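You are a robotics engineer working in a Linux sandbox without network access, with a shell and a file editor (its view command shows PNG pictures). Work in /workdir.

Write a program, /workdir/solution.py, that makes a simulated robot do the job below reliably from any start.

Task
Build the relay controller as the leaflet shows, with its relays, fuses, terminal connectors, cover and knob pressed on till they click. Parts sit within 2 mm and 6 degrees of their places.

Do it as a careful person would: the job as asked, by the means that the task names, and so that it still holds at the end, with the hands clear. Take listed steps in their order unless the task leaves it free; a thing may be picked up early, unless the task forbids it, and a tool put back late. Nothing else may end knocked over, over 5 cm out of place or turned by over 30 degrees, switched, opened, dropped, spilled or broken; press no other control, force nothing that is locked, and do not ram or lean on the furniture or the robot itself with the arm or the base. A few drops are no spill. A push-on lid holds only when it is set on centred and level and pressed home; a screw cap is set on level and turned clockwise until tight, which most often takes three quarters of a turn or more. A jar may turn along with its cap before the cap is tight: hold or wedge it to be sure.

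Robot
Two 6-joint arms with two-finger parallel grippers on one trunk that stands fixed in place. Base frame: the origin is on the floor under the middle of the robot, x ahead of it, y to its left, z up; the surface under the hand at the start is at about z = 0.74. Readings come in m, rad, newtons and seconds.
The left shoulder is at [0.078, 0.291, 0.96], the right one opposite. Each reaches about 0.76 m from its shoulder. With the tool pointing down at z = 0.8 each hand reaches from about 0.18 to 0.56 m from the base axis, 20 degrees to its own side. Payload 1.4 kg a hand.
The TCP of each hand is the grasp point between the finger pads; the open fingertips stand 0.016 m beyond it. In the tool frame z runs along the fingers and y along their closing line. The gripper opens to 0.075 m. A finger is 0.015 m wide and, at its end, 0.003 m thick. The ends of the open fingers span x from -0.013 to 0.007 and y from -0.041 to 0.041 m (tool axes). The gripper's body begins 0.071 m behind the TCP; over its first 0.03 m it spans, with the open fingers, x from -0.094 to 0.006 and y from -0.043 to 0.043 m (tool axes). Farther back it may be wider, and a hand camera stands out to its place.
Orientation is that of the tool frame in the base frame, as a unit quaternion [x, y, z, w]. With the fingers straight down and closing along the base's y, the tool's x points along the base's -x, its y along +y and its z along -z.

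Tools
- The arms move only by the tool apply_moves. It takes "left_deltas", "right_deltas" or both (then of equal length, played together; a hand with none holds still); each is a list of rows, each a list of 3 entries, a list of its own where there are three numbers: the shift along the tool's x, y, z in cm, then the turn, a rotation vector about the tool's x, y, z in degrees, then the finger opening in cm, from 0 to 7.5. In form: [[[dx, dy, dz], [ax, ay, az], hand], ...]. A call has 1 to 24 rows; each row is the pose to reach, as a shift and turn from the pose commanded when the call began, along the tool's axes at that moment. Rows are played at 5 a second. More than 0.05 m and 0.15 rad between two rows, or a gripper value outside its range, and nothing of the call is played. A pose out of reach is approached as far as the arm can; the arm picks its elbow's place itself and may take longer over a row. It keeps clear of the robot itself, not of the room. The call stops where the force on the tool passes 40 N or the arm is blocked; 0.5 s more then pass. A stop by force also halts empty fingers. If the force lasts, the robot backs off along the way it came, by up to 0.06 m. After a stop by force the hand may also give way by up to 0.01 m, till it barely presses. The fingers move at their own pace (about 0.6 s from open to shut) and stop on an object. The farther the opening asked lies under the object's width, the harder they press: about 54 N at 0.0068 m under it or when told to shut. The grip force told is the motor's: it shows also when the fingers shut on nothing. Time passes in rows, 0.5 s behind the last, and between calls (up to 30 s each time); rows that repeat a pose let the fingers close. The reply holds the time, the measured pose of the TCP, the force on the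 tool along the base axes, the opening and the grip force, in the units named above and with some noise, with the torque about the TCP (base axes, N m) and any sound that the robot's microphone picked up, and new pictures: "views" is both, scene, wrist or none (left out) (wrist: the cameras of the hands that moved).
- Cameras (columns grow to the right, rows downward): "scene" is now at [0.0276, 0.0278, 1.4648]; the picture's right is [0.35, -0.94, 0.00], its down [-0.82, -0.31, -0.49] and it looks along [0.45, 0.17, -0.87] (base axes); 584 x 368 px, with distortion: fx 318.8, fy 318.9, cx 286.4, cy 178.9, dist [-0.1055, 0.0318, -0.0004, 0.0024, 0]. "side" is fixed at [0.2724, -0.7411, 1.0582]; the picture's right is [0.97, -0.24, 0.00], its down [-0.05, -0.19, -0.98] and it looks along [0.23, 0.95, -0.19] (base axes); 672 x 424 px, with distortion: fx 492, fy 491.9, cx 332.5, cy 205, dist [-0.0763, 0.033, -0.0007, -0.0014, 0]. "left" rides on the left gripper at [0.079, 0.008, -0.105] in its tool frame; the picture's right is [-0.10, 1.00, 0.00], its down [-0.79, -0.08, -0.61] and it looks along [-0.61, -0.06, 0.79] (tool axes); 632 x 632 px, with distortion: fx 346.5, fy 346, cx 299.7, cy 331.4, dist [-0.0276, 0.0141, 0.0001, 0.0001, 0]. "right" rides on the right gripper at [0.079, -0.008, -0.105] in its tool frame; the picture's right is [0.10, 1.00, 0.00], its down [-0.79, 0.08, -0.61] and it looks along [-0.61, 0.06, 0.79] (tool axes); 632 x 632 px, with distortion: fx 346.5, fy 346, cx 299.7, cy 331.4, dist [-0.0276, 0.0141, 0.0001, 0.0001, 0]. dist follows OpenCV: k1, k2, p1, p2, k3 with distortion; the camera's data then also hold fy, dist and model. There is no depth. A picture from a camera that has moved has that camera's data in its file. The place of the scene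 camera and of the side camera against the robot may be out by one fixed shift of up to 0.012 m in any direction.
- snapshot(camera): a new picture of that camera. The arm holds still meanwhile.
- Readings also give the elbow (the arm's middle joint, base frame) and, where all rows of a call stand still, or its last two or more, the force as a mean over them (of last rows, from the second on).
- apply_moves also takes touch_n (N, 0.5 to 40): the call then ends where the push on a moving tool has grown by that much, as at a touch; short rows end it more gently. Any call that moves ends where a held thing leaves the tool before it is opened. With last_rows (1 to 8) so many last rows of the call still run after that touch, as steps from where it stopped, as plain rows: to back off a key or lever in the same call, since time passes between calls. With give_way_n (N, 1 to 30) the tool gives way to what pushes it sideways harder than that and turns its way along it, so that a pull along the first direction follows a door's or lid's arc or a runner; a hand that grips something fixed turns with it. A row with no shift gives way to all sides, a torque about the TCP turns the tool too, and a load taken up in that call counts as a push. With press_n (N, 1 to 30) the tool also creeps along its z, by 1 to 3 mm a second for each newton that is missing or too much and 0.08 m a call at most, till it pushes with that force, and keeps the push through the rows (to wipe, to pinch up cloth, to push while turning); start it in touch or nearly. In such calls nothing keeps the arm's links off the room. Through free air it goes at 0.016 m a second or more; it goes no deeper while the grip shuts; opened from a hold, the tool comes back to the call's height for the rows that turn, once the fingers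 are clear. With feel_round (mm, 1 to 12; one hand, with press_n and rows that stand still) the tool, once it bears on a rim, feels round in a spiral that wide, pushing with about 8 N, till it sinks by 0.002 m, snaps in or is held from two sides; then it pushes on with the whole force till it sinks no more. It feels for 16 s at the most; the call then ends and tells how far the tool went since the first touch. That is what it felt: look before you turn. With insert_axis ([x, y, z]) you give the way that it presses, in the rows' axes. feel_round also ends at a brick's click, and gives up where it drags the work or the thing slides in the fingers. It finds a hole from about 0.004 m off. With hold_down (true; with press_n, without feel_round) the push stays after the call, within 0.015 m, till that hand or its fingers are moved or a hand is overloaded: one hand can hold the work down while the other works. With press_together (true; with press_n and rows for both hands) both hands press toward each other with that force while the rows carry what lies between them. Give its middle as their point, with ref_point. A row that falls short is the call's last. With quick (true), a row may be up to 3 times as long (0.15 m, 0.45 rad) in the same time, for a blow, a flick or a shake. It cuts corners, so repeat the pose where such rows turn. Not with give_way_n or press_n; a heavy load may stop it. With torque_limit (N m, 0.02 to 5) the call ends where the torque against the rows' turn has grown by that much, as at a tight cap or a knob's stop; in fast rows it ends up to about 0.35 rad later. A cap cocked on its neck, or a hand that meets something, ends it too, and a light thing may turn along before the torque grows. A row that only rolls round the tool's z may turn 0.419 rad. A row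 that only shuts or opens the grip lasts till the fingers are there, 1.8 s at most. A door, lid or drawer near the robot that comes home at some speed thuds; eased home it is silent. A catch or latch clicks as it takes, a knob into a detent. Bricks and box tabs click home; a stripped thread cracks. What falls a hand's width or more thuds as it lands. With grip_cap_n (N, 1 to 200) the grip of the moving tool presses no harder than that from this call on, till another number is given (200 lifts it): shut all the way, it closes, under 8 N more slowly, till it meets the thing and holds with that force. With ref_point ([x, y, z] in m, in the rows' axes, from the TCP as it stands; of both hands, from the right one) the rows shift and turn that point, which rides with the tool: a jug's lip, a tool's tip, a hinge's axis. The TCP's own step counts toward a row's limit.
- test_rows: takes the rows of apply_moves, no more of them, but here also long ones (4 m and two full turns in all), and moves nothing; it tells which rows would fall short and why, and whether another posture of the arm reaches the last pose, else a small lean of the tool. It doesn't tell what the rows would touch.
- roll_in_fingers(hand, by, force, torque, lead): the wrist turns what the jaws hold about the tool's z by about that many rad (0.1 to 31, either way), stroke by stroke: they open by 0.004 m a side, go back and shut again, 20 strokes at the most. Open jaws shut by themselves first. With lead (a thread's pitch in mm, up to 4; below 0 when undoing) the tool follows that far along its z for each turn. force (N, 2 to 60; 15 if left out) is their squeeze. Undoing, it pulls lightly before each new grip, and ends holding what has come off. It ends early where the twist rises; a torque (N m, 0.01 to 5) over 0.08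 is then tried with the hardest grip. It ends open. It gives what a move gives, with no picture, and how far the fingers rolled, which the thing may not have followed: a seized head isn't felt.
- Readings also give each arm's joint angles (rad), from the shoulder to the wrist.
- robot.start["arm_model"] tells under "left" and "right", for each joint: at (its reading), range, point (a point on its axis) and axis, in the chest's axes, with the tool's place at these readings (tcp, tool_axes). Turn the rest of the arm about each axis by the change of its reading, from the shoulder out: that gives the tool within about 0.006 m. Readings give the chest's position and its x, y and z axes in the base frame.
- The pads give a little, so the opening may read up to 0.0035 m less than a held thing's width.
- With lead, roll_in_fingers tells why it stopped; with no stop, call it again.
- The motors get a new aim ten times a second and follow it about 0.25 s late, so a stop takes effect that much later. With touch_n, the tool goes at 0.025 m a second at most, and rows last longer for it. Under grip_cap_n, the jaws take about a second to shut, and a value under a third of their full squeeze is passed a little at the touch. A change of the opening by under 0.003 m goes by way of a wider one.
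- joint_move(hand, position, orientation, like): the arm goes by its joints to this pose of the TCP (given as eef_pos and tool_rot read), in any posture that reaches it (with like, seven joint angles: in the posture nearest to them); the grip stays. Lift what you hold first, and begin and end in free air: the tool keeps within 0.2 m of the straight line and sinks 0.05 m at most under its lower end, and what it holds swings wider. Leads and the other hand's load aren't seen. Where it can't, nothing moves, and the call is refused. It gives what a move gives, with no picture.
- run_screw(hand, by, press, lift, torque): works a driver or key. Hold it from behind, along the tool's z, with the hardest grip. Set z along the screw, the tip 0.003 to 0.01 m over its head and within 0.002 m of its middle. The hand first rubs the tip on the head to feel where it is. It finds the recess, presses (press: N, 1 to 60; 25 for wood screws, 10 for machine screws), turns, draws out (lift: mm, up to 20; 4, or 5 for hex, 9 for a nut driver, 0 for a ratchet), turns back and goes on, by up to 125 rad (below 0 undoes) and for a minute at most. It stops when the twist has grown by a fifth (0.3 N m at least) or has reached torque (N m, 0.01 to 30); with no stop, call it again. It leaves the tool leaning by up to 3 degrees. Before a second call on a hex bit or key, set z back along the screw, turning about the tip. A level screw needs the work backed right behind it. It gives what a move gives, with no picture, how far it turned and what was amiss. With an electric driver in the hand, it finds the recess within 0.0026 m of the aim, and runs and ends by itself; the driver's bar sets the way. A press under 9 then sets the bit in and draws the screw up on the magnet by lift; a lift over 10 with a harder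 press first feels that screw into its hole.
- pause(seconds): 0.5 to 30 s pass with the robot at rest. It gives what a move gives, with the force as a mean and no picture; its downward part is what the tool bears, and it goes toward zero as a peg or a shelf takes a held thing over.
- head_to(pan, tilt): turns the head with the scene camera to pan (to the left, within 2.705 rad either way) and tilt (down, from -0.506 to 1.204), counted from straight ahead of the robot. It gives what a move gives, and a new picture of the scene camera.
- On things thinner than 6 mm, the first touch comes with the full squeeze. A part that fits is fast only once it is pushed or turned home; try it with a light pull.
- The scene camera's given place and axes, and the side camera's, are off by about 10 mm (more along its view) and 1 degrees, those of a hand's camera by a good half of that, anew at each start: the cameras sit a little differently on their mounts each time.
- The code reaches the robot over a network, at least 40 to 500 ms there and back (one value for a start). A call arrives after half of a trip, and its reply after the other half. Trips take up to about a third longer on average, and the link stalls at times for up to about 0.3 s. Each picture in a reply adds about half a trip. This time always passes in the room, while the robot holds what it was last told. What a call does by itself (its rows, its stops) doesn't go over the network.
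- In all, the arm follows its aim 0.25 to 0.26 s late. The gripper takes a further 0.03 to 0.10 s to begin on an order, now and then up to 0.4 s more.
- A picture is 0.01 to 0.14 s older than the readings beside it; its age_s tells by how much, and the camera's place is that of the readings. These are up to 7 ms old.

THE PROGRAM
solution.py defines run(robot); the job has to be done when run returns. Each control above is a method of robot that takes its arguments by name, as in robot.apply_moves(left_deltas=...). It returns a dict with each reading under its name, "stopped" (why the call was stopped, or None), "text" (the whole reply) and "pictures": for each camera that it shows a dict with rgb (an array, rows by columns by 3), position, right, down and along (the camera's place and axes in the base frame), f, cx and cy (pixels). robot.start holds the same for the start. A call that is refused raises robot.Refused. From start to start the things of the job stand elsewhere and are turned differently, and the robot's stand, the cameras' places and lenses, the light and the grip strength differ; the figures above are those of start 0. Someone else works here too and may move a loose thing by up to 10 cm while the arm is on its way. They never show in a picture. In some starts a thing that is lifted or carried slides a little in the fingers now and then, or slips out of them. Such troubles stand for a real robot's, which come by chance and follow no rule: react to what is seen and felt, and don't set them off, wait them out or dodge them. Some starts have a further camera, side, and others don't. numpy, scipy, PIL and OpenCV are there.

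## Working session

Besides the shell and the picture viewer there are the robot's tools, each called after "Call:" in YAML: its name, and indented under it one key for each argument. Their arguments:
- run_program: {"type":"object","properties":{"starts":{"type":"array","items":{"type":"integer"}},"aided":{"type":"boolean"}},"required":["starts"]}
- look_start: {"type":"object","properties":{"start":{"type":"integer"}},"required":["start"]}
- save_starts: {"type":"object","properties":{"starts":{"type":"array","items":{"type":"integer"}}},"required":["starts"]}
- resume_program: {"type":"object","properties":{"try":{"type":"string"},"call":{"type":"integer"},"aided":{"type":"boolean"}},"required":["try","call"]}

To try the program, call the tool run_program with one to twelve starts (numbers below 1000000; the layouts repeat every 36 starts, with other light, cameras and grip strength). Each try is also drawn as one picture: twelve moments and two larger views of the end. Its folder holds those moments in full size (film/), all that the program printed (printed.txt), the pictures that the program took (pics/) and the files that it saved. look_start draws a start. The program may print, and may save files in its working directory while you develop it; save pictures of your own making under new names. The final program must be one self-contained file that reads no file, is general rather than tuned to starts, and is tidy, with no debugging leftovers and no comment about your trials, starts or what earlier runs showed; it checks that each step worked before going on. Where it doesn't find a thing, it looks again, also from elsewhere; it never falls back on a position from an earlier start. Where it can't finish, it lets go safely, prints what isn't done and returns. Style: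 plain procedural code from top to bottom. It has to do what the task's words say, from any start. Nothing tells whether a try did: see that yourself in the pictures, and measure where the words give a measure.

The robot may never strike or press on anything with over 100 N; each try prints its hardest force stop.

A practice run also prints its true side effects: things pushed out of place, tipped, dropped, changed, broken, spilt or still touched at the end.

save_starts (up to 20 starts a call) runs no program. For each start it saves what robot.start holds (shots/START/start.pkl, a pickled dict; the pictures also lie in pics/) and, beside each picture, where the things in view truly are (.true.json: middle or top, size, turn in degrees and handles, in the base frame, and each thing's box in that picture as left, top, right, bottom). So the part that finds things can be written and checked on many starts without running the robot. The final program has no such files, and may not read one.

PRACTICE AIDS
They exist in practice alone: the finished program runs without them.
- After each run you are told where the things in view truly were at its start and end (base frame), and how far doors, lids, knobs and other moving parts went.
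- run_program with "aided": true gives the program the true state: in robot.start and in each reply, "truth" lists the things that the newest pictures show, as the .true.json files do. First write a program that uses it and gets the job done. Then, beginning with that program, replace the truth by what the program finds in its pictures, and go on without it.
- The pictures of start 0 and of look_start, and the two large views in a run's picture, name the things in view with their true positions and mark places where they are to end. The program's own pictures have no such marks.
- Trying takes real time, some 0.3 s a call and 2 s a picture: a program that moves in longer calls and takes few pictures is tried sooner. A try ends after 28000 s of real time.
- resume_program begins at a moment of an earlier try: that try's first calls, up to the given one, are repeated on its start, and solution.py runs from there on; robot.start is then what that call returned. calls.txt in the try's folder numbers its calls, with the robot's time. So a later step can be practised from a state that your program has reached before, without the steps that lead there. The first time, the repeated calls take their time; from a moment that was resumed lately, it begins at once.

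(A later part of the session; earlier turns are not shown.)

```bash
cd /workdir && cat src/h_plan.py src/j_world.py src/i_unit.py; cat dev/wrap.py
```

```text
# ---------------------------------------------------------------- planning

BUILDER = "left"   # the hand that fits the parts; the other one only brings them within its reach
MOVE_COST, FUSE_PITCH = 30, -43
LARGE = ("housing", "board", "cover", "tray")
HANDLES = {"housing": slab(0, 0, 40, 16.5, (4, 8.9), SHELL), "board": slab(0, 0, 25, 17.2, (0, 10.7), SOCKET)}
DEPTHS = {"housing": [4.4], "board": [8], "cover": [13], "relay": [9], "knob": [11], "fuse": [14], "connector": [11, 6.5]}
WORK_ZONE = shape_of([block((-100, 175), (-68, 68), (0, 1), TABLE)], 12)   # around the housing, with room for the tilted hand


def family(kind):
    return kind.split()[-1]


def rest_of(pose):
    """The one of the plain attitudes that a pose is nearest to."""
    return RESTS[(RESTS[:, 2, :3] @ pose[2, :3]).argmax()]


def grip_on(corners, attitude, depth, pitch, lean=0, along=0):
    """The tool's pose and opening for gripping across a solid, seen in an attitude in which the fingers close along y."""
    box = carry(attitude, corners)
    (x, y, _), (length, width, _) = (box.min(0) + box.max(0)) / 2, np.ptp(box, axis=0)
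    share = np.clip(pitch / 43, -1, 1)
    x += along + share * (np.clip(length / 2 - 3.2, 0, 5) if pitch < 50 else 52 - pitch) - 2 * (1 - abs(share))
    z = box[:, 2].max() - max(depth, 7 * bool(lean) + width / 2 * np.tan(np.radians(abs(lean)))) + 2.5 * abs(share)
    return inv(attitude) @ shift(x, y, z) @ pointing(0, pitch, lean) @ shift(-1.3, 0, -16), round(width)


def grips_at_rest(kind, rest, makeshift):
    """Ways to grip a thing that lies in some attitude: tool pose in its frame, width, cost, and whether it will do for fitting."""
    upright, sort, shape, grips = bool(rest[2, 2] > 0.5), family(kind), SHAPES[kind], []
    for yaw in range(0, 360, 180 if kind in LARGE else 15):
        attitude, askew = turn(Z, yaw) @ rest, 0 if sort == "knob" and upright else abs((yaw + 45) % 90 - 45)
        endwise = abs(attitude[1, 2]) > 0.75
        corners = shape["corners"] if endwise or askew else HANDLES.get(kind, shape["solids"][0])[0]
        depths = DEPTHS[sort] if upright else [min(np.ptp(carry(rest, corners)[:, 2]) - 1, 12)]
        pitches = [0, 32, 45, 52] * makeshift if askew else [0, 10, 20, -12] + [32, 45] * (sort != "board")
        if kind not in LARGE:
            pitches += [55] * makeshift + ([] if askew else [52] + [FUSE_PITCH] * upright)
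        leans = [0, -14, 14, -22, 22] if sort == "cover" and makeshift else [0]
        for depth, pitch, lean, along in lattice(depths, pitches, leans, [0, -35, 35, -65, 65][:5 if sort == "cover" else 3 if kind in LARGE else 1]):
            grip, width = grip_on(corners, attitude, depth, pitch, lean, along)
            fits = upright and not (lean or along or askew) and (width > 20 or sort not in ("relay", "fuse"))
            fits = fits and (abs(pitch) <= 20 if kind in LARGE else pitch in (0, FUSE_PITCH * (sort == "fuse")))
            grips.append((grip, width, 25 * endwise + 4 * (depth < depths[0]) + abs(lean) + askew + abs(along) / 3, fits))
    if sort == "housing" and makeshift:
        for x, yaw, pitch in lattice([-85, 85], [-90, 90], [0, 20, 32, 45]):
            grips.append((*grip_on(slab(x, 0, 5, 9, (0, 16), SHELL)[0], turn(Z, yaw), 11, pitch), 40, False))
    return grips


def efforts(hand, layers, poses, grips, widths):
    """How awkward it is for a hand to hold a thing at each pose in each grip, and the room that it has there."""
    tools = poses[:, None] @ grips
    cost, grades, spare = np.full(tools.shape[:2], np.inf), np.zeros(tools.shape[:2], int), np.zeros(tools.shape[:2])
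    steep = tools[..., 2, 2] < -0.55
    spare[steep] = np.minimum(leeway(hand, tools[steep]), leeway(hand, shift(0, 0, 25) @ tools[steep]))
    for width in np.unique(widths):
        chosen = (spare > 0.5) & (widths == width)
        if chosen.any():
            grades[chosen] = room(layers, tools[chosen], gripper_points(width))
            cost[chosen] = MARGIN_COSTS[grades[chosen]] + 60 / (spare[chosen] + 1) + slant(tools[chosen][:, :3, 2], -UP) / 6
    return cost, grades


def free_places(thing, layers, rests, wanted=lambda spots: True):
    """Poses at which a thing may be set down on the table in some attitudes, with room to grip it anew."""
    spots, shape = lattice(np.arange(235.0, 540, 12), np.arange(-230.0, 680, 12)), thing["shape"]
    free = cv2.distanceTransform((layers[0] == 0).astype(np.uint8), cv2.DIST_L2, 3).take(cells(spots))
    free = np.minimum(free, 90) * on_table(spots[:, None], 45) * wanted(spots)
    spots = spots[[k for k in best_distinct(free - norm(spots - (330, 120), axis=1) / 40, spots[:, None], 50, 26) if free[k] > 0]]
    poses = []
    for rest in rests:
        turned = np.array([resting(shape, turn(Z, yaw) @ rest, np.zeros(3), TABLE_Z) for yaw in range(0, 360, 30)])
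        placed, foot = (shift(*spots.T, 0)[:, None] @ turned).reshape(-1, 4, 4), footprint(shape, rest, 6)
        poses.append(placed[(room(layers, placed, foot) == len(layers)) & on_table(carry(placed, foot), 10)])
    return np.concatenate(poses)


def stuck_in(thing):
    """The tray, in a list, if a small part stands upright in it and may stick there."""
    upright = thing["kind"] in PAINTS and thing["pose"][2, 2] > 0.9
    return [tray for tray in known("tray") if upright and
            (np.abs(carry(inv(tray["pose"]), outskirts(thing))[:, :2]) < tray["shape"]["high"][:2] - 4).all(1).any()]


def plan(thing, goals, goal_costs, fitting):
    """The first move on the cheapest way, by way of free places, to bring a thing to one of the goal poses; or None."""
    layers, rest, count = relief(thing), rest_of(thing["pose"]), len(goals)
    rests = [RESTS[0]] if rest[2, 2] > 0.5 else [RESTS[0], rest] if rest[2, 2] > -0.5 else RESTS[[0, 1, 5]]
    stable = rests
    if family(thing["kind"]) == "fuse":
        rests, stable = np.unique([rest, *RESTS[:3]], axis=0), RESTS[0 if stuck_in(thing) else 1:3]
    for staged, makeshift, enough in ((False, False, 2 * MOVE_COST), (True, False, 7 * MOVE_COST), (True, True, np.inf)):
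        grips, widths, costs, fits = map(np.array, zip(*[grip for each in rests for grip in grips_at_rest(thing["kind"], each, makeshift)]))
        poses = np.concatenate([goals, [thing["pose"]]] + ([free_places(thing, layers, stable)] if staged else []))
        cost, grades = map(np.array, zip(*[efforts(hand, layers, poses, grips, widths) for hand in SIDE]))
        for tried in thing.get("tried", []):
            cost[:, count] += 15 * (np.abs(grips - tried).max((1, 2)) < 0.01)
        for tray in stuck_in(thing):   # the other hand needs the greater part of the tray
            cost[:, count] += np.where(np.array(list(SIDE.values())) * (thing["pose"] - tray["pose"])[1, 3] > 0, 0, np.inf)[:, None]
        if fitting:
            cost[:, :count] += np.where(fits & (np.array(list(SIDE)) == BUILDER)[:, None, None], 0, np.inf)
        left_to_do = np.r_[goal_costs - np.min(goal_costs), np.full(len(poses) - count, np.inf)]
        for _ in range(4):
            onward = cost + left_to_do[:, None] + costs
            onward[:, count] = np.inf
            total = cost + onward.min(1, keepdims=True) + MOVE_COST
            left_to_do[count:] = total.min((0, 2))[count:]
        if left_to_do[count] < enough:
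            hand, grip = np.unravel_index(total[:, count].argmin(), (len(SIDE), len(grips)))
            target = onward[hand, :, grip].argmin()
            return dict(hand=list(SIDE)[hand], grip=grips[grip], width=widths[grip], target=poses[target], cost=left_to_do[count],
                        goal=target if target < count else None, margins=MARGINS[grades[hand, [count, target], grip]])
    return None


def distance_to_zone(sites, points):
    """How far the nearest of some points lies outside the work zone of a housing at each site."""
    local = carry(inv(sites), points)[..., :2]
    return norm(np.maximum(0, np.maximum(WORK_ZONE["low"][:2] - local, local - WORK_ZONE["high"][:2])), axis=-1).min(-1)


def outskirts(thing):
    return carry(thing["pose"], thing["shape"]["points"][::7])


def site_costs(housing, sites):
    """How ill each pose of the housing suits the work to be done on it, counting what would have to be cleared away."""
    out = sites[:, :2, 3] - shoulder(BUILDER)[:2]
    cost = ((norm(out, axis=1) - 375) / 18) ** 2 + (np.einsum("ni,ni->n", unit(out), sites[:, :2, 0]) / 0.17) ** 2
    tools = np.concatenate([shift(np.array([20, 37]), 0, 27) @ pointing(0, FUSE_PITCH) @ shift(0, 0, -16)]
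                           + [shift(x, y, 42) @ pointing(np.array([0, 180])) for x in (-60, 60) for y in (-41, 41)])
    cost += 150 / np.maximum(leeway(BUILDER, sites[:, None] @ tools).min(1), 1e-3)
    cost[~on_table(carry(sites, housing["shape"]["corners"]), 20)] = np.inf
    for thing in things:
        if thing is not housing:
            distance = distance_to_zone(sites, outskirts(thing))
            cost += np.where(distance > 0, 6 * np.exp(-distance / 15), {"tray": 1e4, "leaflet": 1e4, "board": 70, "cover": 60}.get(thing["kind"], 30))
    return cost


def best_sites(housing):
    """The poses for the housing that suit the work best, and their costs."""
    radius, bearing, yaw = lattice(np.arange(320, 461, 14), np.arange(-50, 51, 2.5), [-105, -90, -75, 75, 90, 105]).T
    sites = shift(*shoulder(BUILDER)[:2], TABLE_Z) @ turn(Z, bearing) @ shift(radius, 0, 0) @ turn(Z, yaw)
    cost = site_costs(housing, sites)
    chosen = best_distinct(-cost, carry(sites, [(-90, 0, 0), (90, 0, 0)]), 30, 8)
    return sites[chosen], cost[chosen]


# ---------------------------------------------------------------- keeping track of what is on the table

def known(kind):
    return [thing for thing in things if thing["kind"] == kind]


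def forget(thing):
    things[:] = [other for other in things if other is not thing]


def bodies(chosen):
    return [(thing["shape"], thing["pose"]) for thing in chosen]


def roughly(kind, spot):
    """A small part of which only the place is known."""
    _, width, height = np.sort(SHAPES[kind]["high"] - SHAPES[kind]["low"])
    return dict(kind=kind, shape=shape_of([drum(0, [np.hypot(width, height) / 2 + 2] * 2, (0, height), PAINTS[kind], 10)], 3),
                pose=shift(spot[0], spot[1], TABLE_Z), sure=False)


def square(size):
    return np.ones((size, size), np.uint8)


def covered(view, hiding, border):
    """The pixels behind some bodies, or within some pixels of them."""
    mask = np.zeros(tuple(view["size"][::-1]), np.uint8)
    for shape, pose in hiding:
        if carry(inv(view["pose"]) @ pose, shape["corners"])[:, 2].max() > 20:
            mask |= outline(view, shape["solids"], pose, np.zeros(2), view["size"])
    return cv2.dilate(mask, square(2 * border + 1)) > 0


def in_plain_sight(view, points, hidden):
    pixels = project(view, points)
    return within(view, pixels, 4) & (sample(hidden.astype(np.float32), pixels) < 0.5) & (carry(inv(view["pose"]), points)[..., 2] > 20)


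def table_map(view):
    """Notes the table's outline; gives a grid of spots and how far each lies within something that stands on the table."""
    brown = cv2.morphologyEx((table_likeness(view["tint"]) > 0.2).astype(np.uint8), cv2.MORPH_OPEN, square(3))
    _, regions, stats, _ = cv2.connectedComponentsWithStats(brown)
    rows, columns = np.nonzero(regions == 1 + stats[1:, cv2.CC_STAT_AREA].argmax())
    link["table"] = ConvexHull(ground(view, np.c_[columns, rows][::5], TABLE_Z)[:, :2]).equations
    spots = np.stack(np.meshgrid(np.arange(100.0, 1000, 6), np.arange(-600.0, 900, 6), TABLE_Z + 8, indexing="ij"), -1)[:, :, 0]
    taken = cv2.medianBlur((sample(brown.astype(np.float32), project(view, spots)) < 0.5).astype(np.uint8), 5)
    return spots, 6 * cv2.distanceTransform(taken, cv2.DIST_L2, 3) * on_table(spots[:, :, None], 8)


def find_large(view, kind):
    """Seeks a large thing all over the table."""
    spots, depth = table_map(view)
    others = covered(view, bodies(thing for thing in things if thing["kind"] in LARGE and thing["kind"] != kind), 0)
    half = min(SHAPES[kind]["high"][:2])
    chosen = (depth > 0.6 * half) & (depth < 1.3 * half + 20) & in_plain_sight(view, spots, others)
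    x, y, _ = spots[::2, ::2][chosen[::2, ::2]].T
    if not len(x):
        return dict(share=0.0)
    trials = lying_flat(kind, x[:, None], y[:, None], np.arange(0, 180 if kind in ("tray", "housing") else 360, 12))
    return best_fit(view, (known(kind) or [dict(shape=SHAPES[kind])])[0]["shape"], trials.reshape(-1, 4, 4), True, 25, 12)


def find_leaflet(view):
    """Marks the ground under and behind the standing leaflet as out of bounds."""
    spots, depth = table_map(view)
    core = (depth > 26) & in_plain_sight(view, spots, covered(view, bodies(thing for thing in things if thing["kind"] in LARGE), 8))
    count, regions, stats, _ = cv2.connectedComponentsWithStats(core.astype(np.uint8))
    if count > 1:
        region = (regions == 1 + stats[1:, cv2.CC_STAT_AREA].argmax()).astype(np.uint8)
        corners = cv2.convexHull(spots[cv2.dilate(region, square(9)) * depth > 0][:, :2].astype(np.float32))[:, 0]
        things[:] = [thing for thing in things if thing["kind"] != "leaflet"]
        solid = np.array([(x, y, z) for x, y in corners.astype(float) for z in (0, 240)]), WHITE, True
        things.append(dict(kind="leaflet", shape=shape_of([solid], 3), pose=shift(0, 0, TABLE_Z)))


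def table_top(view):
    """The pixels that lie well within the table's outline, and those too far off for a hand's camera."""
    spots = ground(view, np.stack(np.meshgrid(*(np.arange(1.5, size, 4) for size in view["size"])), -1), TABLE_Z)
    masks = on_table(spots[:, :, None], 7), norm(spots - view["pose"][:3, 3], axis=-1) > (520 if view["hand"] else np.inf)
    return [cv2.resize(mask.astype(np.uint8), tuple(view["size"])) > 0 for mask in masks]


def blobs(view):
    """Kind, pixel and place of each patch of colour that may be a loose small part, and the pixels that tell nothing."""
    border, opened, least_girth = (9, 3, 8) if view["hand"] else (2, 1, 5)
    labels, (table, far), found = view["labels"], table_top(view), []
    large = bodies(thing for thing in things if thing["kind"] not in (*PAINTS, "tray"))
    hidden = covered(view, large, border) | covered(view, view["screens"], 24) | far
    neutral = ((labels >= NEUTRAL) | (view["image"].max(-1) < 52)) & ~covered(view, bodies(known("tray")), border) & table
    for index, kind in enumerate(list(PAINTS)[:NEUTRAL] + [None]):
        mask = ((labels == index if kind else neutral) & ~hidden).astype(np.uint8)
        mask = cv2.morphologyEx(mask, cv2.MORPH_OPEN, square(max(opened, 2 * (kind is None))))
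        count, regions, stats, centres = cv2.connectedComponentsWithStats(cv2.morphologyEx(mask, cv2.MORPH_CLOSE, square(border | 1)))
        spots = ground(view, centres[1:], TABLE_Z + 12)
        scales = carry(inv(view["pose"]), spots)[:, 2] / view["focal"][0]
        areas = stats[1:, cv2.CC_STAT_AREA] * scales ** 2
        for k in np.nonzero((areas > (130 if kind else 180)) & (areas < 3500) & on_table(spots[:, None], -4 if kind else 8))[0]:
            region = (regions == k + 1).astype(np.uint8)
            if (2 * cv2.distanceTransform(region, cv2.DIST_L2, 3).max() - 1) * scales[k] > least_girth:
                shade = kind or ("knob" if np.median(view["image"][region > 0]) < 65 else "grey connector")
                found.append(dict(kind=shade, pixel=centres[k + 1], spot=spots[k], area=areas[k]))
            neutral &= cv2.dilate(region, square(border + 3 | 1)) == 0
    near = 17 if view["hand"] else 26
    return [blob for blob in found if not any(other["area"] > 1.8 * blob["area"] and norm(other["spot"] - blob["spot"]) < near
                                              for other in found)], hidden


def follow_large(view, thing):
    """Brings the pose of a large thing up to date, if enough of it is in the picture."""
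    points, _, beside = top_colours(thing["shape"])
    points = carry(thing["pose"], points[~beside])
    shown = in_plain_sight(view, points, covered(view, view["screens"], 5))
    if shown.mean() < 0.25:
        return False
    bare = (sample(table_likeness(view["tint"]), project(view, points[shown])) > 0.3).mean()
    firmness = slack(thing["pose"], UP, 5, 3, 3, 1)
    result = fit(view, thing["shape"], thing["pose"], firmness, view["screens"], (8, 5, 3, 2) if view["hand"] else (3, 2))
    if result["share"] < 0.55 and (shown.mean() > 0.6 or bare > 0.2):
        result = sight(view, thing, 105 if bare > 0.2 else 21)
    if result["share"] >= 0.55:
        thing["pose"] = levelled(thing["kind"], result["pose"])
    return result["share"] >= 0.55


def notice(view):
    """Brings what is known up to date with a picture; gives the things seen, small ones with their pixel."""
    seen = [thing for thing in things if thing["kind"] in LARGE and follow_large(view, thing)]
    found, hidden = blobs(view)
    unseen = [thing for thing in things if thing["kind"] in PAINTS]
    for blob in sorted(found, key=lambda blob: -blob["area"]):
        distances = [norm((middle_of(thing) - blob["spot"])[:2]) + 99 * (thing["kind"] != blob["kind"]) for thing in unseen]
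        if min(distances, default=99) < 25:
            thing = unseen.pop(int(np.argmin(distances)))
            if not thing["sure"] or min(distances) > 12:
                thing.update(roughly(blob["kind"], blob["spot"]))
        else:
            thing = roughly(blob["kind"], blob["spot"])
            things.append(thing)
        thing["pixel"] = blob["pixel"]
        seen.append(thing)
    for thing in unseen:
        if in_plain_sight(view, middle_of(thing) + lattice([-7, 7], [-7, 7], [0]), hidden).all():
            forget(thing)
    return seen


def examine(view, thing):
    """Tells from a near picture just how a small part lies; true if it is such a part."""
    near = [other for other in things if other is not thing and (other.get("sure") or other["kind"] in LARGE)
            and norm((outskirts(other) - middle_of(thing))[:, :2], axis=1).min() < 60]
    floor = TABLE_Z + relief(*(other for other in things if other["kind"] in PAINTS))[0].take(cells(middle_of(thing)))
    best = identify(view, thing["kind"], thing["pixel"], floor, view["screens"] + bodies(near))[0]
    if best["share"] > 0.4:
        attitude, rest = best["pose"], rest_of(best["pose"])
        thing.update(shape=SHAPES[thing["kind"]], pose=attitude)
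        if slant(attitude[2, :3], rest[2, :3]) < 11:
            attitude = turn(Z, heading((attitude @ inv(rest))[:2, 0])) @ rest
        thing.update(pose=resting(thing["shape"], attitude, middle_of(thing), floor), sure=True)
    return best["share"] > 0.4


# ---------------------------------------------------------------- the controller as the leaflet shows it

def seat_at(x, y, z, *yaws):
    """The poses that a part may take in the housing, from its place on the board."""
    return shift(x, y, PCB_TOP + z) @ turn(Z, np.array(yaws or [0]))


PCB_TOP = 10.6
STEPS = [
    [("board", seat_at(0, 0, 0))],
    [("relay", seat_at(x, 0, 1)) for x in (-66, -45, -24, -3)],
    [("yellow fuse", seat_at(20, 0, 1, 0, 180)), ("red fuse", seat_at(37, 0, 1, 0, 180))],
    [("green connector", seat_at(x, -41, 0.7)) for x in (-46, 0, 46)],
    [("grey connector", seat_at(30, 41, 0.7, 180)), ("orange connector", seat_at(-46, 41, 0.7, 180))],
    [("cover", seat_at(0, 0, 5.4))],
    [("knob", seat_at(63, 0, 43, 0, 15))],
]


def joined(shape, part, pose):
    """A shape with a part's shape added to it."""
    return shape_of(shape["solids"] + [(carry(pose, corners), colour, edged) for corners, colour, edged in part["solids"]], 2.2)
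"""Development wrapper: logs what dev/main.py does, keeps fits for overlays and states for resuming."""
import os
os.environ['OMP_NUM_THREADS']=os.environ['OPENBLAS_NUM_THREADS']='1'
import sys,pickle,time,traceback,copy
sys.path[:0]=['/workdir/dev','/workdir/tools']
import numpy as np,cv2
cv2.setNumThreads(1)
import main as M
from main import *
np.set_printoptions(precision=1,suppress=True,linewidth=200)
S=dict(n=0,depth=0,log=None,fits=None,shapes={},truth=None,views=0)
def log(*a):
    S['log'].write(f"{S['n']:4d} {link['reply']['clock'] if 'reply' in link else 0:6.1f} "+'  '*S['depth']+' '.join(map(str,a))+'\n');S['log'].flush()
def P(T):
    T=np.asarray(T);r=rest_of(T);k=[i for i in range(6) if np.allclose(RESTS[i],r)][0]
    return f"({T[0,3]:.1f},{T[1,3]:.1f},{T[2,3]:.1f} y{heading((T@inv(r))[:2,0]):.1f}"+(f" rest{k}" if k else '')+(f" t{slant(T[2,:3],r[2,:3]):.1f}" if slant(T[2,:3],r[2,:3])>.05 else '')+")"
def name(shape):
    for k,s in SHAPES.items():
        if s is shape: return k
    return 'unit' if len(shape['solids'])>20 else f"shape{len(shape['solids'])}"
def short(v):
        if 'kind' in v and 'pose' in v: return f"<{v['kind']} {P(v['pose'])}>"
        if 'image' in v: return f"view{v.get('n')}"
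        if 'solids' in v: return name(v)
        if 'share' in v: return f"share {v['share']:.2f} "+(P(v['pose']) if 'pose' in v else '')
        if 'grip' in v and 'target' in v: return f"[{v['hand']} w{v['width']} grip{untwist(inv(DOWN)@v['grip'])[3:]}@{v['grip'][:3,3]} ->{P(v['target'])} cost {v['cost']:.0f} goal {v['goal']} margins {v['margins']}]"
        return 'dict'
    if isinstance(v,np.ndarray):
        return P(v) if v.shape==(4,4) else str(v) if v.size<=12 else f'array{v.shape}'
    if isinstance(v,(list,tuple)): return '['+' '.join(short(x) for x in v)+']' if len(v)<7 else f'list{len(v)}'
    if isinstance(v,float): return f'{v:.2f}'
    return str(v)
class Proxy:
    def __init__(s,r): s._r=r;s.start=r.start;s.Refused=r.Refused
    def __getattr__(s,k):
        f=getattr(s._r,k)
        def call(**kw):
            S['n']+=1
            try: r=f(**kw)
            except s.Refused as e: log('REFUSED',k,e);raise
            h=[x[:-7] for x in kw if x.endswith('_deltas')]
            odd={a:b for a,b in r.items() if b and (a in('stopped','heard') or 'reach' in a)}
            if h:
                F=np.array(r[h[0]+'_force'])
                S['calls'].write(f"{S['n']} {r['clock']:.1f} {h[0]} rows {len(kw[h[0]+'_deltas'])} F{F} gap {r[h[0]+'_finger_gap']*1000:.1f} pos {np.array(r[h[0]+'_eef_pos'])*1000} {odd or ''}\n");S['calls'].flush()
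            if odd: log('!!',odd,np.array(r[h[0]+'_force']) if h else '')
            if r.get('truth') and r.get('pictures'): S['truth']=r['truth']
            return r
        return call
def traced(n,enter=False,args=True,extra=None):
    f=getattr(M,n)
    def g(*a,**k):
        t=time.process_time();txt=' '.join(short(x) for x in a) if args is True else ' '.join(short(a[i]) for i in args if i<len(a))
        if enter: log(n,txt);S['depth']+=1
        try: r=f(*a,**k)
        finally: S['depth']-=enter
        dt=time.process_time()-t
        log(('=' if enter else n+' '+txt+' ->'),short(r),extra(r,*a) if extra else '',f'[{dt:.1f}s]' if dt>1.5 and not enter else '')
        return r
    setattr(M,n,g)
def keep(tag,view,shape,pose,share):
    if id(shape) not in S['shapes']: S['shapes'][id(shape)]=shape;pickle.dump(('shape',id(shape),shape),S['fits'])
    pickle.dump(('fit',view['n'],tag,id(shape),pose,share),S['fits']);S['fits'].flush()
def numbered(n):
    f=getattr(M,n)
    def g(*a):
        v=f(*a);v['n']=S['n']
        pickle.dump(('view',S['n'],{k:x for k,x in v.items() if k not in('image','tint','labels','screens')},opening(v['hand']) if v['hand'] else 0,S['truth']),S['fits']);S['fits'].flush();S['truth']=None
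        return v
    setattr(M,n,g)
def kept(n,shape_at=1):
    f=getattr(M,n)
    def g(*a,**k):
        S['inside']=S.get('inside',0)+1
        try: r=f(*a,**k)
        finally: S['inside']-=1
        b=r[0] if isinstance(r,list) else r;sh=a[shape_at];sh=SHAPES[sh] if isinstance(sh,str) else sh
        if not S['inside']:
            keep(n,a[0],sh,b['pose'],b['share'])
            log(' ',n,f"view{a[0]['n']}",name(sh),short(b),untwist(inv(a[2])@b['pose']) if n in('fit','refit') else [f"{x['merit']:.2f}" for x in r[:3]] if isinstance(r,list) else '')
        return r
    setattr(M,n,g)
def checkpoint(n):
    f=getattr(M,n)
    def g(*a):
        pickle.dump((arms,things,{k:v for k,v in link.items() if k not in('robot','reply')},S['done'],{id(s):k for k,s in SHAPES.items()},[id(t['shape']) for t in things]),open(f"state{S['n']}.pkl",'wb'))
        log('CHECKPOINT',S['n']);r=f(*a);S['done']+=n=='mount'
        return r
    setattr(M,n,g)
def setup():
    S.update(log=open('log.txt','w'),calls=open('moves.txt','w'),fits=open('fits.pkl','wb'),done=0)
    numbered('look');numbered('overview')
    for n in('fit','refit','best_fit','identify'): kept(n)
    for n,a in TRACE_ENTER.items():
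        if hasattr(M,n): traced(n,True,a)
    for n,a in TRACE.items():
        if hasattr(M,n): traced(n,False,a)
    traced('solve_calibration',False,(),lambda r,*a:f"{np.sort(r)[-3:]} "+' '.join(f"{h} {arms[h]['offset']} {untwist(inv(arms[h]['stated eye'])@arms[h]['eye'])}" for h in SIDE)+f" head {untwist(link['head'])}")
    traced('notice',False,(0,),lambda r,*a:'| '+', '.join(f"{t['kind'][:8]}{'' if t.get('sure',1) else '?'}({middle_of(t)[0]:.0f},{middle_of(t)[1]:.0f})" for t in things) if not a[0]['hand'] else '')
    checkpoint('mount');checkpoint('place_housing')
TRACE_ENTER=dict(make_sure=(),get_ready=(),approach=(),press=(),hover=(),place_housing=(),mount=(0,),locate=True,inspect=True,take=(0,),put=True,insert=(0,),engage=(0,),push_home=(0,),clear_away=(0,),set_aside_load=True,withdraw=())
TRACE=dict(plan=(0,),held_misfit=(),seated_lift=(),lost=True,let_go=(),find_fingers=True,yellow_end=(),best_sites=())
def run(robot,resume=None,then=None):
    setup();robot=Proxy(robot)
    if resume:
        folder,n=resume;S['n']=n;a,t,l,done,names,ids=pickle.load(open(f'/workdir/runs/{folder}/state{n}.pkl','rb'))
        for x,i in zip(t,ids):
            if i in names: x['shape']=SHAPES[names[i]]
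        def begin(robot):
            arms.update(a);things[:]=t;link.update(l,robot=robot,reply=robot.pause(seconds=0.5))
        M.begin=begin;M.get_ready=lambda:None;S['done']=done
        if done or resume_placed(folder,n):
            M.place_housing=lambda:known('housing')[0];M.STEPS[:]=[[x for s in M.STEPS for x in s][done:]]
    try:
        if then: M.begin(robot);then(robot)
        else: M.run(robot)
    except Exception: log(traceback.format_exc());print(traceback.format_exc()[-700:])
    log('END cpu',round(time.process_time()));print('calls',S['n'],'clock',link['reply']['clock'],'cpu',round(time.process_time()))
def resume_placed(folder,n):
    L=open(f'/workdir/runs/{folder}/log.txt').read().split('\n');i=max(k for k,l in enumerate(L) if l.endswith(f'CHECKPOINT {n}'));return 'mount' in L[i+1]
```

```bash
cd /workdir && ls runs | tail -5 && cat runs/038*/printed.txt | cut -c1-260 | tail -14; cat src/a_base.py
```

```text
036_start207
036_start213
036_start214
037_start137
038_start137
[([0.442, -0.098, 0.76], 180.0, 0), ([0.429, -0.2, 0.746], -90.0, 0)]
14 True [12.7 -0.   0.3] [ 444.8 -111.3  770.8] [1.2, -0.9, -5.1] 22.8 [([0.442, -0.1, 0.763], -180.0, 13), ([0.429, -0.2, 0.746], -90.0, 0)]
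-14 False [-13.6   0.4   0.2] [441.1 -99.7 767.9] [-0.8, -1.0, 1.5] 0.3 [([0.442, -0.096, 0.76], 180.0, 14), ([0.429, -0.2, 0.746], -90.0, 0)]
14 True [11.3 -2.8  0.7] [ 452.5 -113.   788.5] [-4.8, 7.0, -7.5] 6.0 [([0.453, -0.105, 0.782], -180.0, 12), ([0.443, -0.204, 0.756], -89.0, 5)]
-14 True [-16.6  -3.5  -0.2] [ 458.3 -109.   785.1] [6.7, -5.4, -8.0] 4.3 [([0.457, -0.105, 0.773], 180.0, 17), ([0.446, -0.21, 0.753], -89.0, 4)]
14 True [10.2 -3.6  0.3] [ 455.9 -118.   788.3] [-1.4, 2.7, -4.4] 3.7 [([0.456, -0.11, 0.781], 180.0, 11), ([0.446, -0.209, 0.754], -89.0, 4)]
-14 True [-16.9  -3.8  -0.5] [ 457.5 -111.9  786.7] [1.9, -2.2, -5.0] 2.7 [([0.457, -0.108, 0.775], 180.0, 17), ([0.447, -0.213, 0.753], -89.0, 3)]
14 True [ 9.9 -3.7  0.4] [ 456.7 -119.5  790. ] [-3.3, 4.7, -6.6] 6.6 [([0.457, -0.112, 0.783], 180.0, 11), ([0.447, -0.211, 0.755], -89.0, 5)]
-14 True [-21.9  -5.9  -2.9] [ 464.2 -127.8  818.5] [0.6, -0.4, -1.6] 0.9 [([0.464, -0.126, 0.808], 178.0, 23), ([0.451, -0.216, 0.746], -91.0, 0)]
14 True [ 8.1 -5.2  0.5] [ 459.6 -125.9  815.4] [-3.8, 4.3, -0.1] 1.1 [([0.46, -0.118, 0.81], 180.0, 10), ([0.451, -0.216, 0.746], -91.0, 0)]
-14 True [-22.5  -6.5  -2.9] [ 465.1 -130.   823. ] [1.3, 0.1, -0.2] -0.6 [([0.465, -0.128, 0.812], 178.0, 23), ([0.451, -0.216, 0.746], -91.0, 0)]
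calls 464 clock 946.2 cpu 1
"""Builds the relay controller: board, relays, fuses, connectors, cover and knob.

Lengths are in mm, angles in degrees, and a pose is a 4 x 4 matrix in the base frame.
"""
from functools import cache

import cv2
import numpy as np
from numpy.linalg import inv, norm
from scipy.linalg import eigh
from scipy.optimize import least_squares
from scipy.spatial import ConvexHull
from scipy.spatial.transform import Rotation

X, Y, Z = 0, 1, 2
UP = np.array([0.0, 0.0, 1.0])
TABLE_Z = 740.0

link = {}     # the robot and its latest reply
arms = {}     # for each hand: its calibration, its finger opening and what it holds
things = []   # what is known to be on the table


# ---------------------------------------------------------------- geometry

def identities(shape):
    return np.tile(np.eye(4), tuple(shape) + (1, 1))


def shift(x, y, z):
    T = identities(np.broadcast(x, y, z).shape)
    T[..., 0, 3], T[..., 1, 3], T[..., 2, 3] = x, y, z
    return T


def turn(axis, degrees):
    a = np.radians(degrees)
    i, j = (axis + 1) % 3, (axis + 2) % 3
    T = identities(np.shape(a))
    T[..., i, i] = T[..., j, j] = np.cos(a)
    T[..., j, i], T[..., i, j] = np.sin(a), -np.sin(a)
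    return T


def frame(R, position):
    T = np.eye(4)
    T[:3, :3], T[:3, 3] = R, position
    return T


def twist(v):
    """The pose for a shift and a rotation vector."""
    return frame(Rotation.from_rotvec(v[3:], degrees=True).as_matrix(), v[:3])


def untwist(T):
    return np.r_[T[:3, 3], Rotation.from_matrix(T[:3, :3]).as_rotvec(degrees=True)]


def carry(T, points):
    """Points moved by a pose, or by each of several poses."""
    return np.asarray(points, float) @ np.swapaxes(T[..., :3, :3], -1, -2) + T[..., None, :3, 3]


def unit(v):
    return v / (norm(v, axis=-1, keepdims=True) + 1e-12)


def lattice(*axes):
    return np.stack(np.meshgrid(*axes, indexing="ij"), -1).reshape(-1, len(axes))


def spread(half, step):
    n = int(np.ceil(half / step))
    return np.arange(-n, n + 1) * float(step)


def heading(v):
    return np.degrees(np.arctan2(v[..., 1], v[..., 0]))


def slant(a, b):
    """The angle between two directions."""
    return np.degrees(np.arccos(np.clip((unit(a) * unit(b)).sum(-1), -1, 1)))


# ---------------------------------------------------------------- the arms' joints

SIDE = {"left": 1, "right": -1}
DOWN = np.diag([-1.0, 1.0, -1.0, 1.0])
UPPER_ARM, FOREARM, FOREARM_BEND = 264.0, np.hypot(245, 60), np.degrees(np.arctan2(60, 245))
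LOWEST = np.array([-148.0, -88, 31, -82, 6, -117])
HIGHEST = np.array([173.0, 118, 175, 84, 174, 117])
STIFFNESS = np.array([80.0, 80, 80, 10, 10, 10])   # N m per rad


def shoulder(hand):
    return np.array([60.0, 300.0 * SIDE[hand], 960.0])


def forward(hand, q):
    """The tool's pose for joint angles."""
    s, q = SIDE[hand], np.moveaxis(q, -1, 0)
    return (shift(*shoulder(hand)) @ turn(Z, -s * q[0]) @ shift(20, 0, 0) @ turn(Y, q[1])
            @ shift(0, 0, UPPER_ARM) @ turn(Y, q[2]) @ shift(-60, 0, 245) @ turn(Y, q[3] - 180)
            @ shift(0, 0, -74) @ turn(X, s * (q[4] - 90)) @ turn(Z, s * q[5])
            @ shift(-44, 0, -166.5) @ DOWN)


def inverse(hand, T):
    """The joint angles for a tool's pose; beyond reach the elbow comes out straight."""
    s = SIDE[hand]
    wrist = (T @ np.array([-44, 0, -166.5, 1]))[..., :3] - shoulder(hand)
    swing = heading(wrist)
    local = turn(Z, -swing) @ T
    pitch = np.arctan2(local[..., 0, 2], -local[..., 2, 2])
    lean = np.degrees(np.arcsin(np.clip(local[..., 1, 2], -1, 1)))
    out = np.hypot(wrist[..., 0], wrist[..., 1]) - 20 - 74 * np.sin(pitch)
    rise = wrist[..., 2] + 74 * np.cos(pitch)
    bend = np.arccos(np.clip((out ** 2 + rise ** 2 - UPPER_ARM ** 2 - FOREARM ** 2)
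                             / (2 * UPPER_ARM * FOREARM), -1, 1))
    upper = np.degrees(np.arctan2(out, rise)
                       - np.arctan2(FOREARM * np.sin(bend), UPPER_ARM + FOREARM * np.cos(bend)))
    elbow, pitch = np.degrees(bend) + FOREARM_BEND, np.degrees(pitch)
    roll = heading((turn(X, -lean) @ turn(Y, pitch) @ local @ DOWN)[..., :2, 0])
    return np.stack([-s * swing, upper, elbow, 180 - pitch - upper - elbow, 90 + s * lean, s * roll], -1)


def pointing(yaw, pitch=0.0, lean=0.0):
    """The tool turned down, its camera facing along yaw and its fingers pitched that way."""
    return turn(Z, yaw) @ turn(Y, -np.asarray(pitch)) @ turn(X, lean) @ DOWN


def leeway(hand, T):
    """How many degrees the joints have to spare at a pose; less where the hand comes near the trunk or the upper arm."""
    q = inverse(hand, T) - arms[hand]["offset"]
    beyond = np.abs(carry(T, [(-32, 0, -23), (-44, 0, -120), (53, 0, -211), (88, 0, -115)])) - (130, 380, 950)
    from_trunk = (norm(np.maximum(beyond, 0), axis=-1) - (93, 111, 27, 52)).min(-1)
    stretched, folded = 71 + 0.2 * q[..., 2] - q[..., 3], 148 + q[..., 1] - q[..., 2]
    return np.min([np.minimum(q - LOWEST, HIGHEST - q).min(-1), from_trunk / 2, stretched, folded], axis=0)
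```

```bash
cd /workdir && cat src/b_shapes.py src/g_room.py
```

```text
# ---------------------------------------------------------------- shapes
# A shape is a union of convex solids, each given by its corners and its colour.

TABLE = np.array([150.0, 125.0, 102.0])
PCB, SOCKET, SLOT = (44, 96, 79), (40, 44, 47), (8, 10, 14)
SHELL, WHITE, NAVY, STEEL = (201, 200, 195), (208, 210, 212), (52, 74, 103), (150, 152, 152)
BLUE, GREEN, ORANGE, GREY = (50, 98, 178), (76, 153, 98), (215, 123, 50), (158, 162, 168)
YELLOW, RED, BLACK, FINGER = (222, 196, 36), (204, 52, 38), (34, 35, 37), (60, 60, 60)


def block(xs, ys, zs, colour, edged=True):
    return lattice(xs, ys, zs).astype(float), colour, edged


def slab(x, y, half_x, half_y, zs, colour, edged=True):
    return block((x - half_x, x + half_x), (y - half_y, y + half_y), zs, colour, edged)


def patch(x, y, half_x, half_y, z, colour):
    return slab(x, y, half_x, half_y, (z, z + 0.05), colour)


def drum(x, radii, zs, colour, sides=20):
    angles = np.arange(sides) * 2 * np.pi / sides
    return np.array([(x + r * np.cos(a), r * np.sin(a), z) for r, z in zip(radii, zs) for a in angles]), colour, True


def well(x, y, half_x, half_y, wall, height, colour):
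    return [solid for s in (-1, 1) for solid in (
        slab(x + s * (half_x - wall / 2), y, wall / 2, half_y, (0, height), colour),
        slab(x, y + s * (half_y - wall / 2), half_x - wall, wall / 2, (0, height), colour))]


def wall(axis, inner, bevel, outer, span, zs):
    """A wall of the housing that faces along an axis, with a lead-in at its inner top edge."""
    low, knee, top = zs
    section = [(inner, low), (inner, knee), (bevel, top), (outer, top), (outer, low)]
    return np.array([(a, b, z) if axis == X else (b, a, z) for a, z in section for b in span], float), SHELL, True


def shape_of(solids, pitch=1.0):
    """Faces for casting rays, and points along the edges for fitting."""
    faces, points, directions = [], [], []
    for corners, _, edged in solids:
        planes = ConvexHull(corners).equations
        on = np.abs(corners @ planes[:, :3].T + planes[:, 3]) < 1e-6
        distinct = np.unique(on, axis=1, return_index=True)[1]
        on = on[:, distinct].astype(int)
        faces.append(planes[distinct])
        for a, b in zip(*np.nonzero(np.triu(on @ on.T >= 2, 1) * edged)):
            edge = corners[b] - corners[a]
            count = int(norm(edge) / pitch + 0.4)
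            points += [corners[a] + edge * (k + 0.5) / count for k in range(count)]
            directions += [unit(edge)] * count
    corners = np.vstack([solid[0] for solid in solids])
    return dict(solids=solids, faces=faces, points=np.array(points), directions=np.array(directions),
                corners=corners, low=corners.min(0), high=corners.max(0))


def board_solids():
    solids = [slab(0, 0, 80, 50, (-1.6, 0), PCB), patch(-74, -35, 4.1, 4.1, 0, YELLOW),
              slab(-12, 37.2, 7, 7, (0, 0.6), SOCKET), slab(63, 0, 7.9, 7.9, (0, 10.7), STEEL),
              drum(63, (2.9, 2.9), (10.7, 53.5), BLACK, 12)]
    for x in (-66, -45, -24, -3):
        solids += well(x, 0, 9.8, 17.2, 1.3, 10.7, SOCKET) + [slab(x, 0, 8.5, 15.9, (0, 6.9), SOCKET, False)]
        solids += [patch(x, y, half, 0.8, 6.9, SLOT) for y, half in ((-10, 2.9), (-3, 2.9), (10, 4.9))]
    for x, colour in ((20, YELLOW), (37, RED)):
        solids += well(x, 0, 7.3, 17.2, 1.3, 12.6, SOCKET) + [slab(x, 0, 6, 15.9, (0, 8.9), SOCKET, False)]
        solids += [patch(x, y, 0.8, 4.45, 8.9, SLOT) for y in (-8, 8)] + [patch(x, -20.9, 4.7, 2.6, 0, colour)]
    for x, y, half, colour in ((-46, -41, 12.75, GREEN), (0, -41, 12.75, GREEN), (46, -41, 12.75, GREEN),
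                               (-46, 41, 7.75, ORANGE), (30, 41, 17.8, GREY)):
        solids += well(x, y, half, 6.65, 2.4, 7.7, colour)
    return solids


def housing_solids():
    solids = [slab(0, 0, 80, 50, (0, 4), (165, 165, 162), False), patch(-85.8, -41, 2.85, 9.7, 16, YELLOW)]
    for s in (-1, 1):
        solids += [wall(X, s * 80.1, s * 82, s * 90, (-54, 54), (0, 14.1, 16)),
                   wall(Y, s * 50.1, s * 52, s * 54, (-80.1, 80.1), (0, 14.1, 16)),
                   wall(X, s * 85.1, s * 87.1, s * 90, (-27.2, 27.2), (16, 20, 22))]
        solids += [wall(Y, t * 27.2, t * 29.2, t * 31.3, (s * 81, s * 90), (16, 20, 22)) for t in (-1, 1)]
        solids += [slab(0, s * y, 80, 1.5, (4, 8.9), SHELL) for y in (15, 44)]
    return solids


def cover_solids():
    return [slab(0, 0, 85, 27, (0, 36.5), WHITE), patch(-26.4, 0, 53.4, 20.55, 36.5, NAVY),
            drum(63, (4.55, 4.55), (36.5, 36.55), BLACK, 12)]


def relay_solids():
    pins = [slab(0, y, half, 0.6, (0, 6), STEEL) for y, half in ((-10, 2.3), (-3, 2.3), (10, 4.4))]
    return [slab(0, 0, 6.88, 14.4, (6, 31.8), BLUE), patch(0, -9.55, 4, 2.55, 32, RED)] + pins


def fuse_solids(colour):
    return [slab(0, 0, 4.35, 14.4, (8, 29), colour)] + [slab(0, y, 0.4, 4.1, (0, 8), STEEL) for y in (-8, 8)]


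def connector_solids(poles, colour):
    half = 1.4 + 2.52 * poles
    holes = [block((x - 1.5, x + 1.5), (-6.95, -6.9), (12.5, 18.5), BLACK) for x in 5.1 * (np.arange(poles) - (poles - 1) / 2)]
    return [slab(0, 0, half, 6.9, (7, 24), colour), slab(0, 0, half - 1.35, 4, (0, 7), colour),
            patch(0, -4.7, half - 1, 1.5, 24.2, WHITE)] + holes


# Sections through a finger: its z, the x of its front and back, its thickness, the relief of its back.
FINGER_SECTIONS = np.array([(16, 4.57, -2, 3.3, 1), (13.8, 5.97, -4.76, 2.78, 0), (1.1, 5.84, -16.66, 5.07, 0),
                            (-15.7, 5.84, -31.76, 8.34, 1), (-42, 6, -60, 24, 2)])


def finger_solids(gap):
    solids = []
    for s in (-1, 1):
        rings = [[(front, s * (gap / 2 + relief), z), (front, s * (gap / 2 + thick), z), (back, s * (gap / 2 + relief), z)]
                 for z, front, back, thick, relief in FINGER_SECTIONS]
        solids += [(np.array(rings[i] + rings[i + 1]), FINGER, i < 3) for i in range(4)]
    return solids


PALM = block((-94, 12), (-62, 62), (-103, -58), FINGER, False)
SHAPES = {
    "housing": shape_of(housing_solids(), 2.5),
    "board": shape_of(board_solids(), 2.0),
    "cover": shape_of(cover_solids(), 2.0),
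    "tray": shape_of([slab(0, 0, 105, 90, (0, 13), WHITE)], 2.5),
    "relay": shape_of(relay_solids()),
    "yellow fuse": shape_of(fuse_solids(YELLOW)),
    "red fuse": shape_of(fuse_solids(RED)),
    "green connector": shape_of(connector_solids(4, GREEN)),
    "orange connector": shape_of(connector_solids(2, ORANGE)),
    "grey connector": shape_of(connector_solids(6, GREY)),
    "knob": shape_of([drum(0, (11.2, 9.8), (0, 16), BLACK)]),
}



# ---------------------------------------------------------------- room for the hand

MAP_SIZE, MAP_CENTRE = (1100, 1700), np.array([100, 800])
MARGINS, MARGIN_COSTS = np.array([0, 1, 3, 6, 10]), np.array([np.inf, 20, 6, 2, 0])
GRIPPER_BODY = [((-96, -80), (-46, 46), (-70, -51)), ((-96, 9), (-66, 66), (-103, -69)),
                ((-84, -4), (-40, 40), (-206, -103)), ((9, 76), (-16, 16), (-135, -108)),
                ((76, 101), (-26, 26), (-130, -101))]


def stamp(heights, points, value):
    cv2.fillConvexPoly(heights, cv2.convexHull(np.round((points[:, :2] + MAP_CENTRE)[:, ::-1] * 8).astype(np.int32)), value, shift=3)


def relief(*without):
    """How high things stand over the table, a pixel to the mm, grown by each of the margins."""
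    heights = np.zeros(MAP_SIZE, np.uint8)
    solids = [carry(thing["pose"], solid[0]) for thing in things if not any(thing is other for other in without)
              for solid in thing["shape"]["solids"]]
    for corners in sorted(solids, key=lambda corners: corners[:, 2].max()):
        stamp(heights, corners, int(np.clip(corners[:, 2].max() - TABLE_Z + 0.5, 1, 245)))
    grown = [cv2.dilate(heights, cv2.getStructuringElement(cv2.MORPH_ELLIPSE, (2 * margin + 1,) * 2)) for margin in MARGINS[1:]]
    return np.array([layer + (layer > 0) * np.uint8(margin // 2) for layer, margin in zip(grown, MARGINS[1:])])


def cells(points):
    spots = np.clip(points[..., :2] + np.float32(MAP_CENTRE + 0.5), 0, np.float32(MAP_SIZE) - 1).astype(np.int32)
    return spots[..., 0] * MAP_SIZE[1] + spots[..., 1]


def room(layers, poses, points):
    """For each pose, the index of the widest margin by which points that ride with it clear the table and all things."""
    grades = []
    for batch in np.array_split(poses.astype(np.float32), 1 + len(poses) // 300):
        spots = carry(batch, points)
        heights, places = spots[..., 2] - TABLE_Z, cells(spots)
        grades.append(sum((heights > layer.take(places)).all(1).astype(int) for layer in layers))
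    return np.concatenate(grades)


@cache
def gripper_points(width):
    """Points on the outside of the gripper, holding something this wide and slightly opened."""
    points = []
    for side, slackness, z in lattice([-1, 1], [0, 4], np.r_[16, 13.8, np.arange(11, -16, -3), np.arange(-20, -43, -5.5)]):
        front, back, thick = (np.interp(-z, -FINGER_SECTIONS[:, 0], FINGER_SECTIONS[:, k]) for k in (1, 2, 3))
        inner = width / 2 + slackness
        section = np.linspace((front, inner + thick), (back, inner), 3 + int((front - back) / 14))
        points += [(x, side * y, z) for x, y in [(front, inner), *section]]
    for box in GRIPPER_BODY:
        filled = lattice(*[np.linspace(low, high, 2 + int((high - low) / 20)) for low, high in box])
        points += list(filled[((filled == filled.min(0)) | (filled == filled.max(0))).sum(1) > (box[2][0] < -200)])
    return np.array(points, np.float32)


def footprint(shape, rest, border):
    """Points just over the table, under a thing in some attitude and for a border around it, in the thing's frame."""
    corners = carry(rest, shape["corners"])
    low, high = corners.min(0), corners.max(0)
    across = [np.linspace(a - border, b + border, 3 + int((b - a + 2 * border) / 13)) for a, b in zip(low[:2], high[:2])]
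    return carry(inv(rest), lattice(*across, [low[2] + 0.5]))


def on_table(points, border):
    return (points[..., :2] @ link["table"][:, :2].T + link["table"][:, 2] < -border).all((-1, -2))
```

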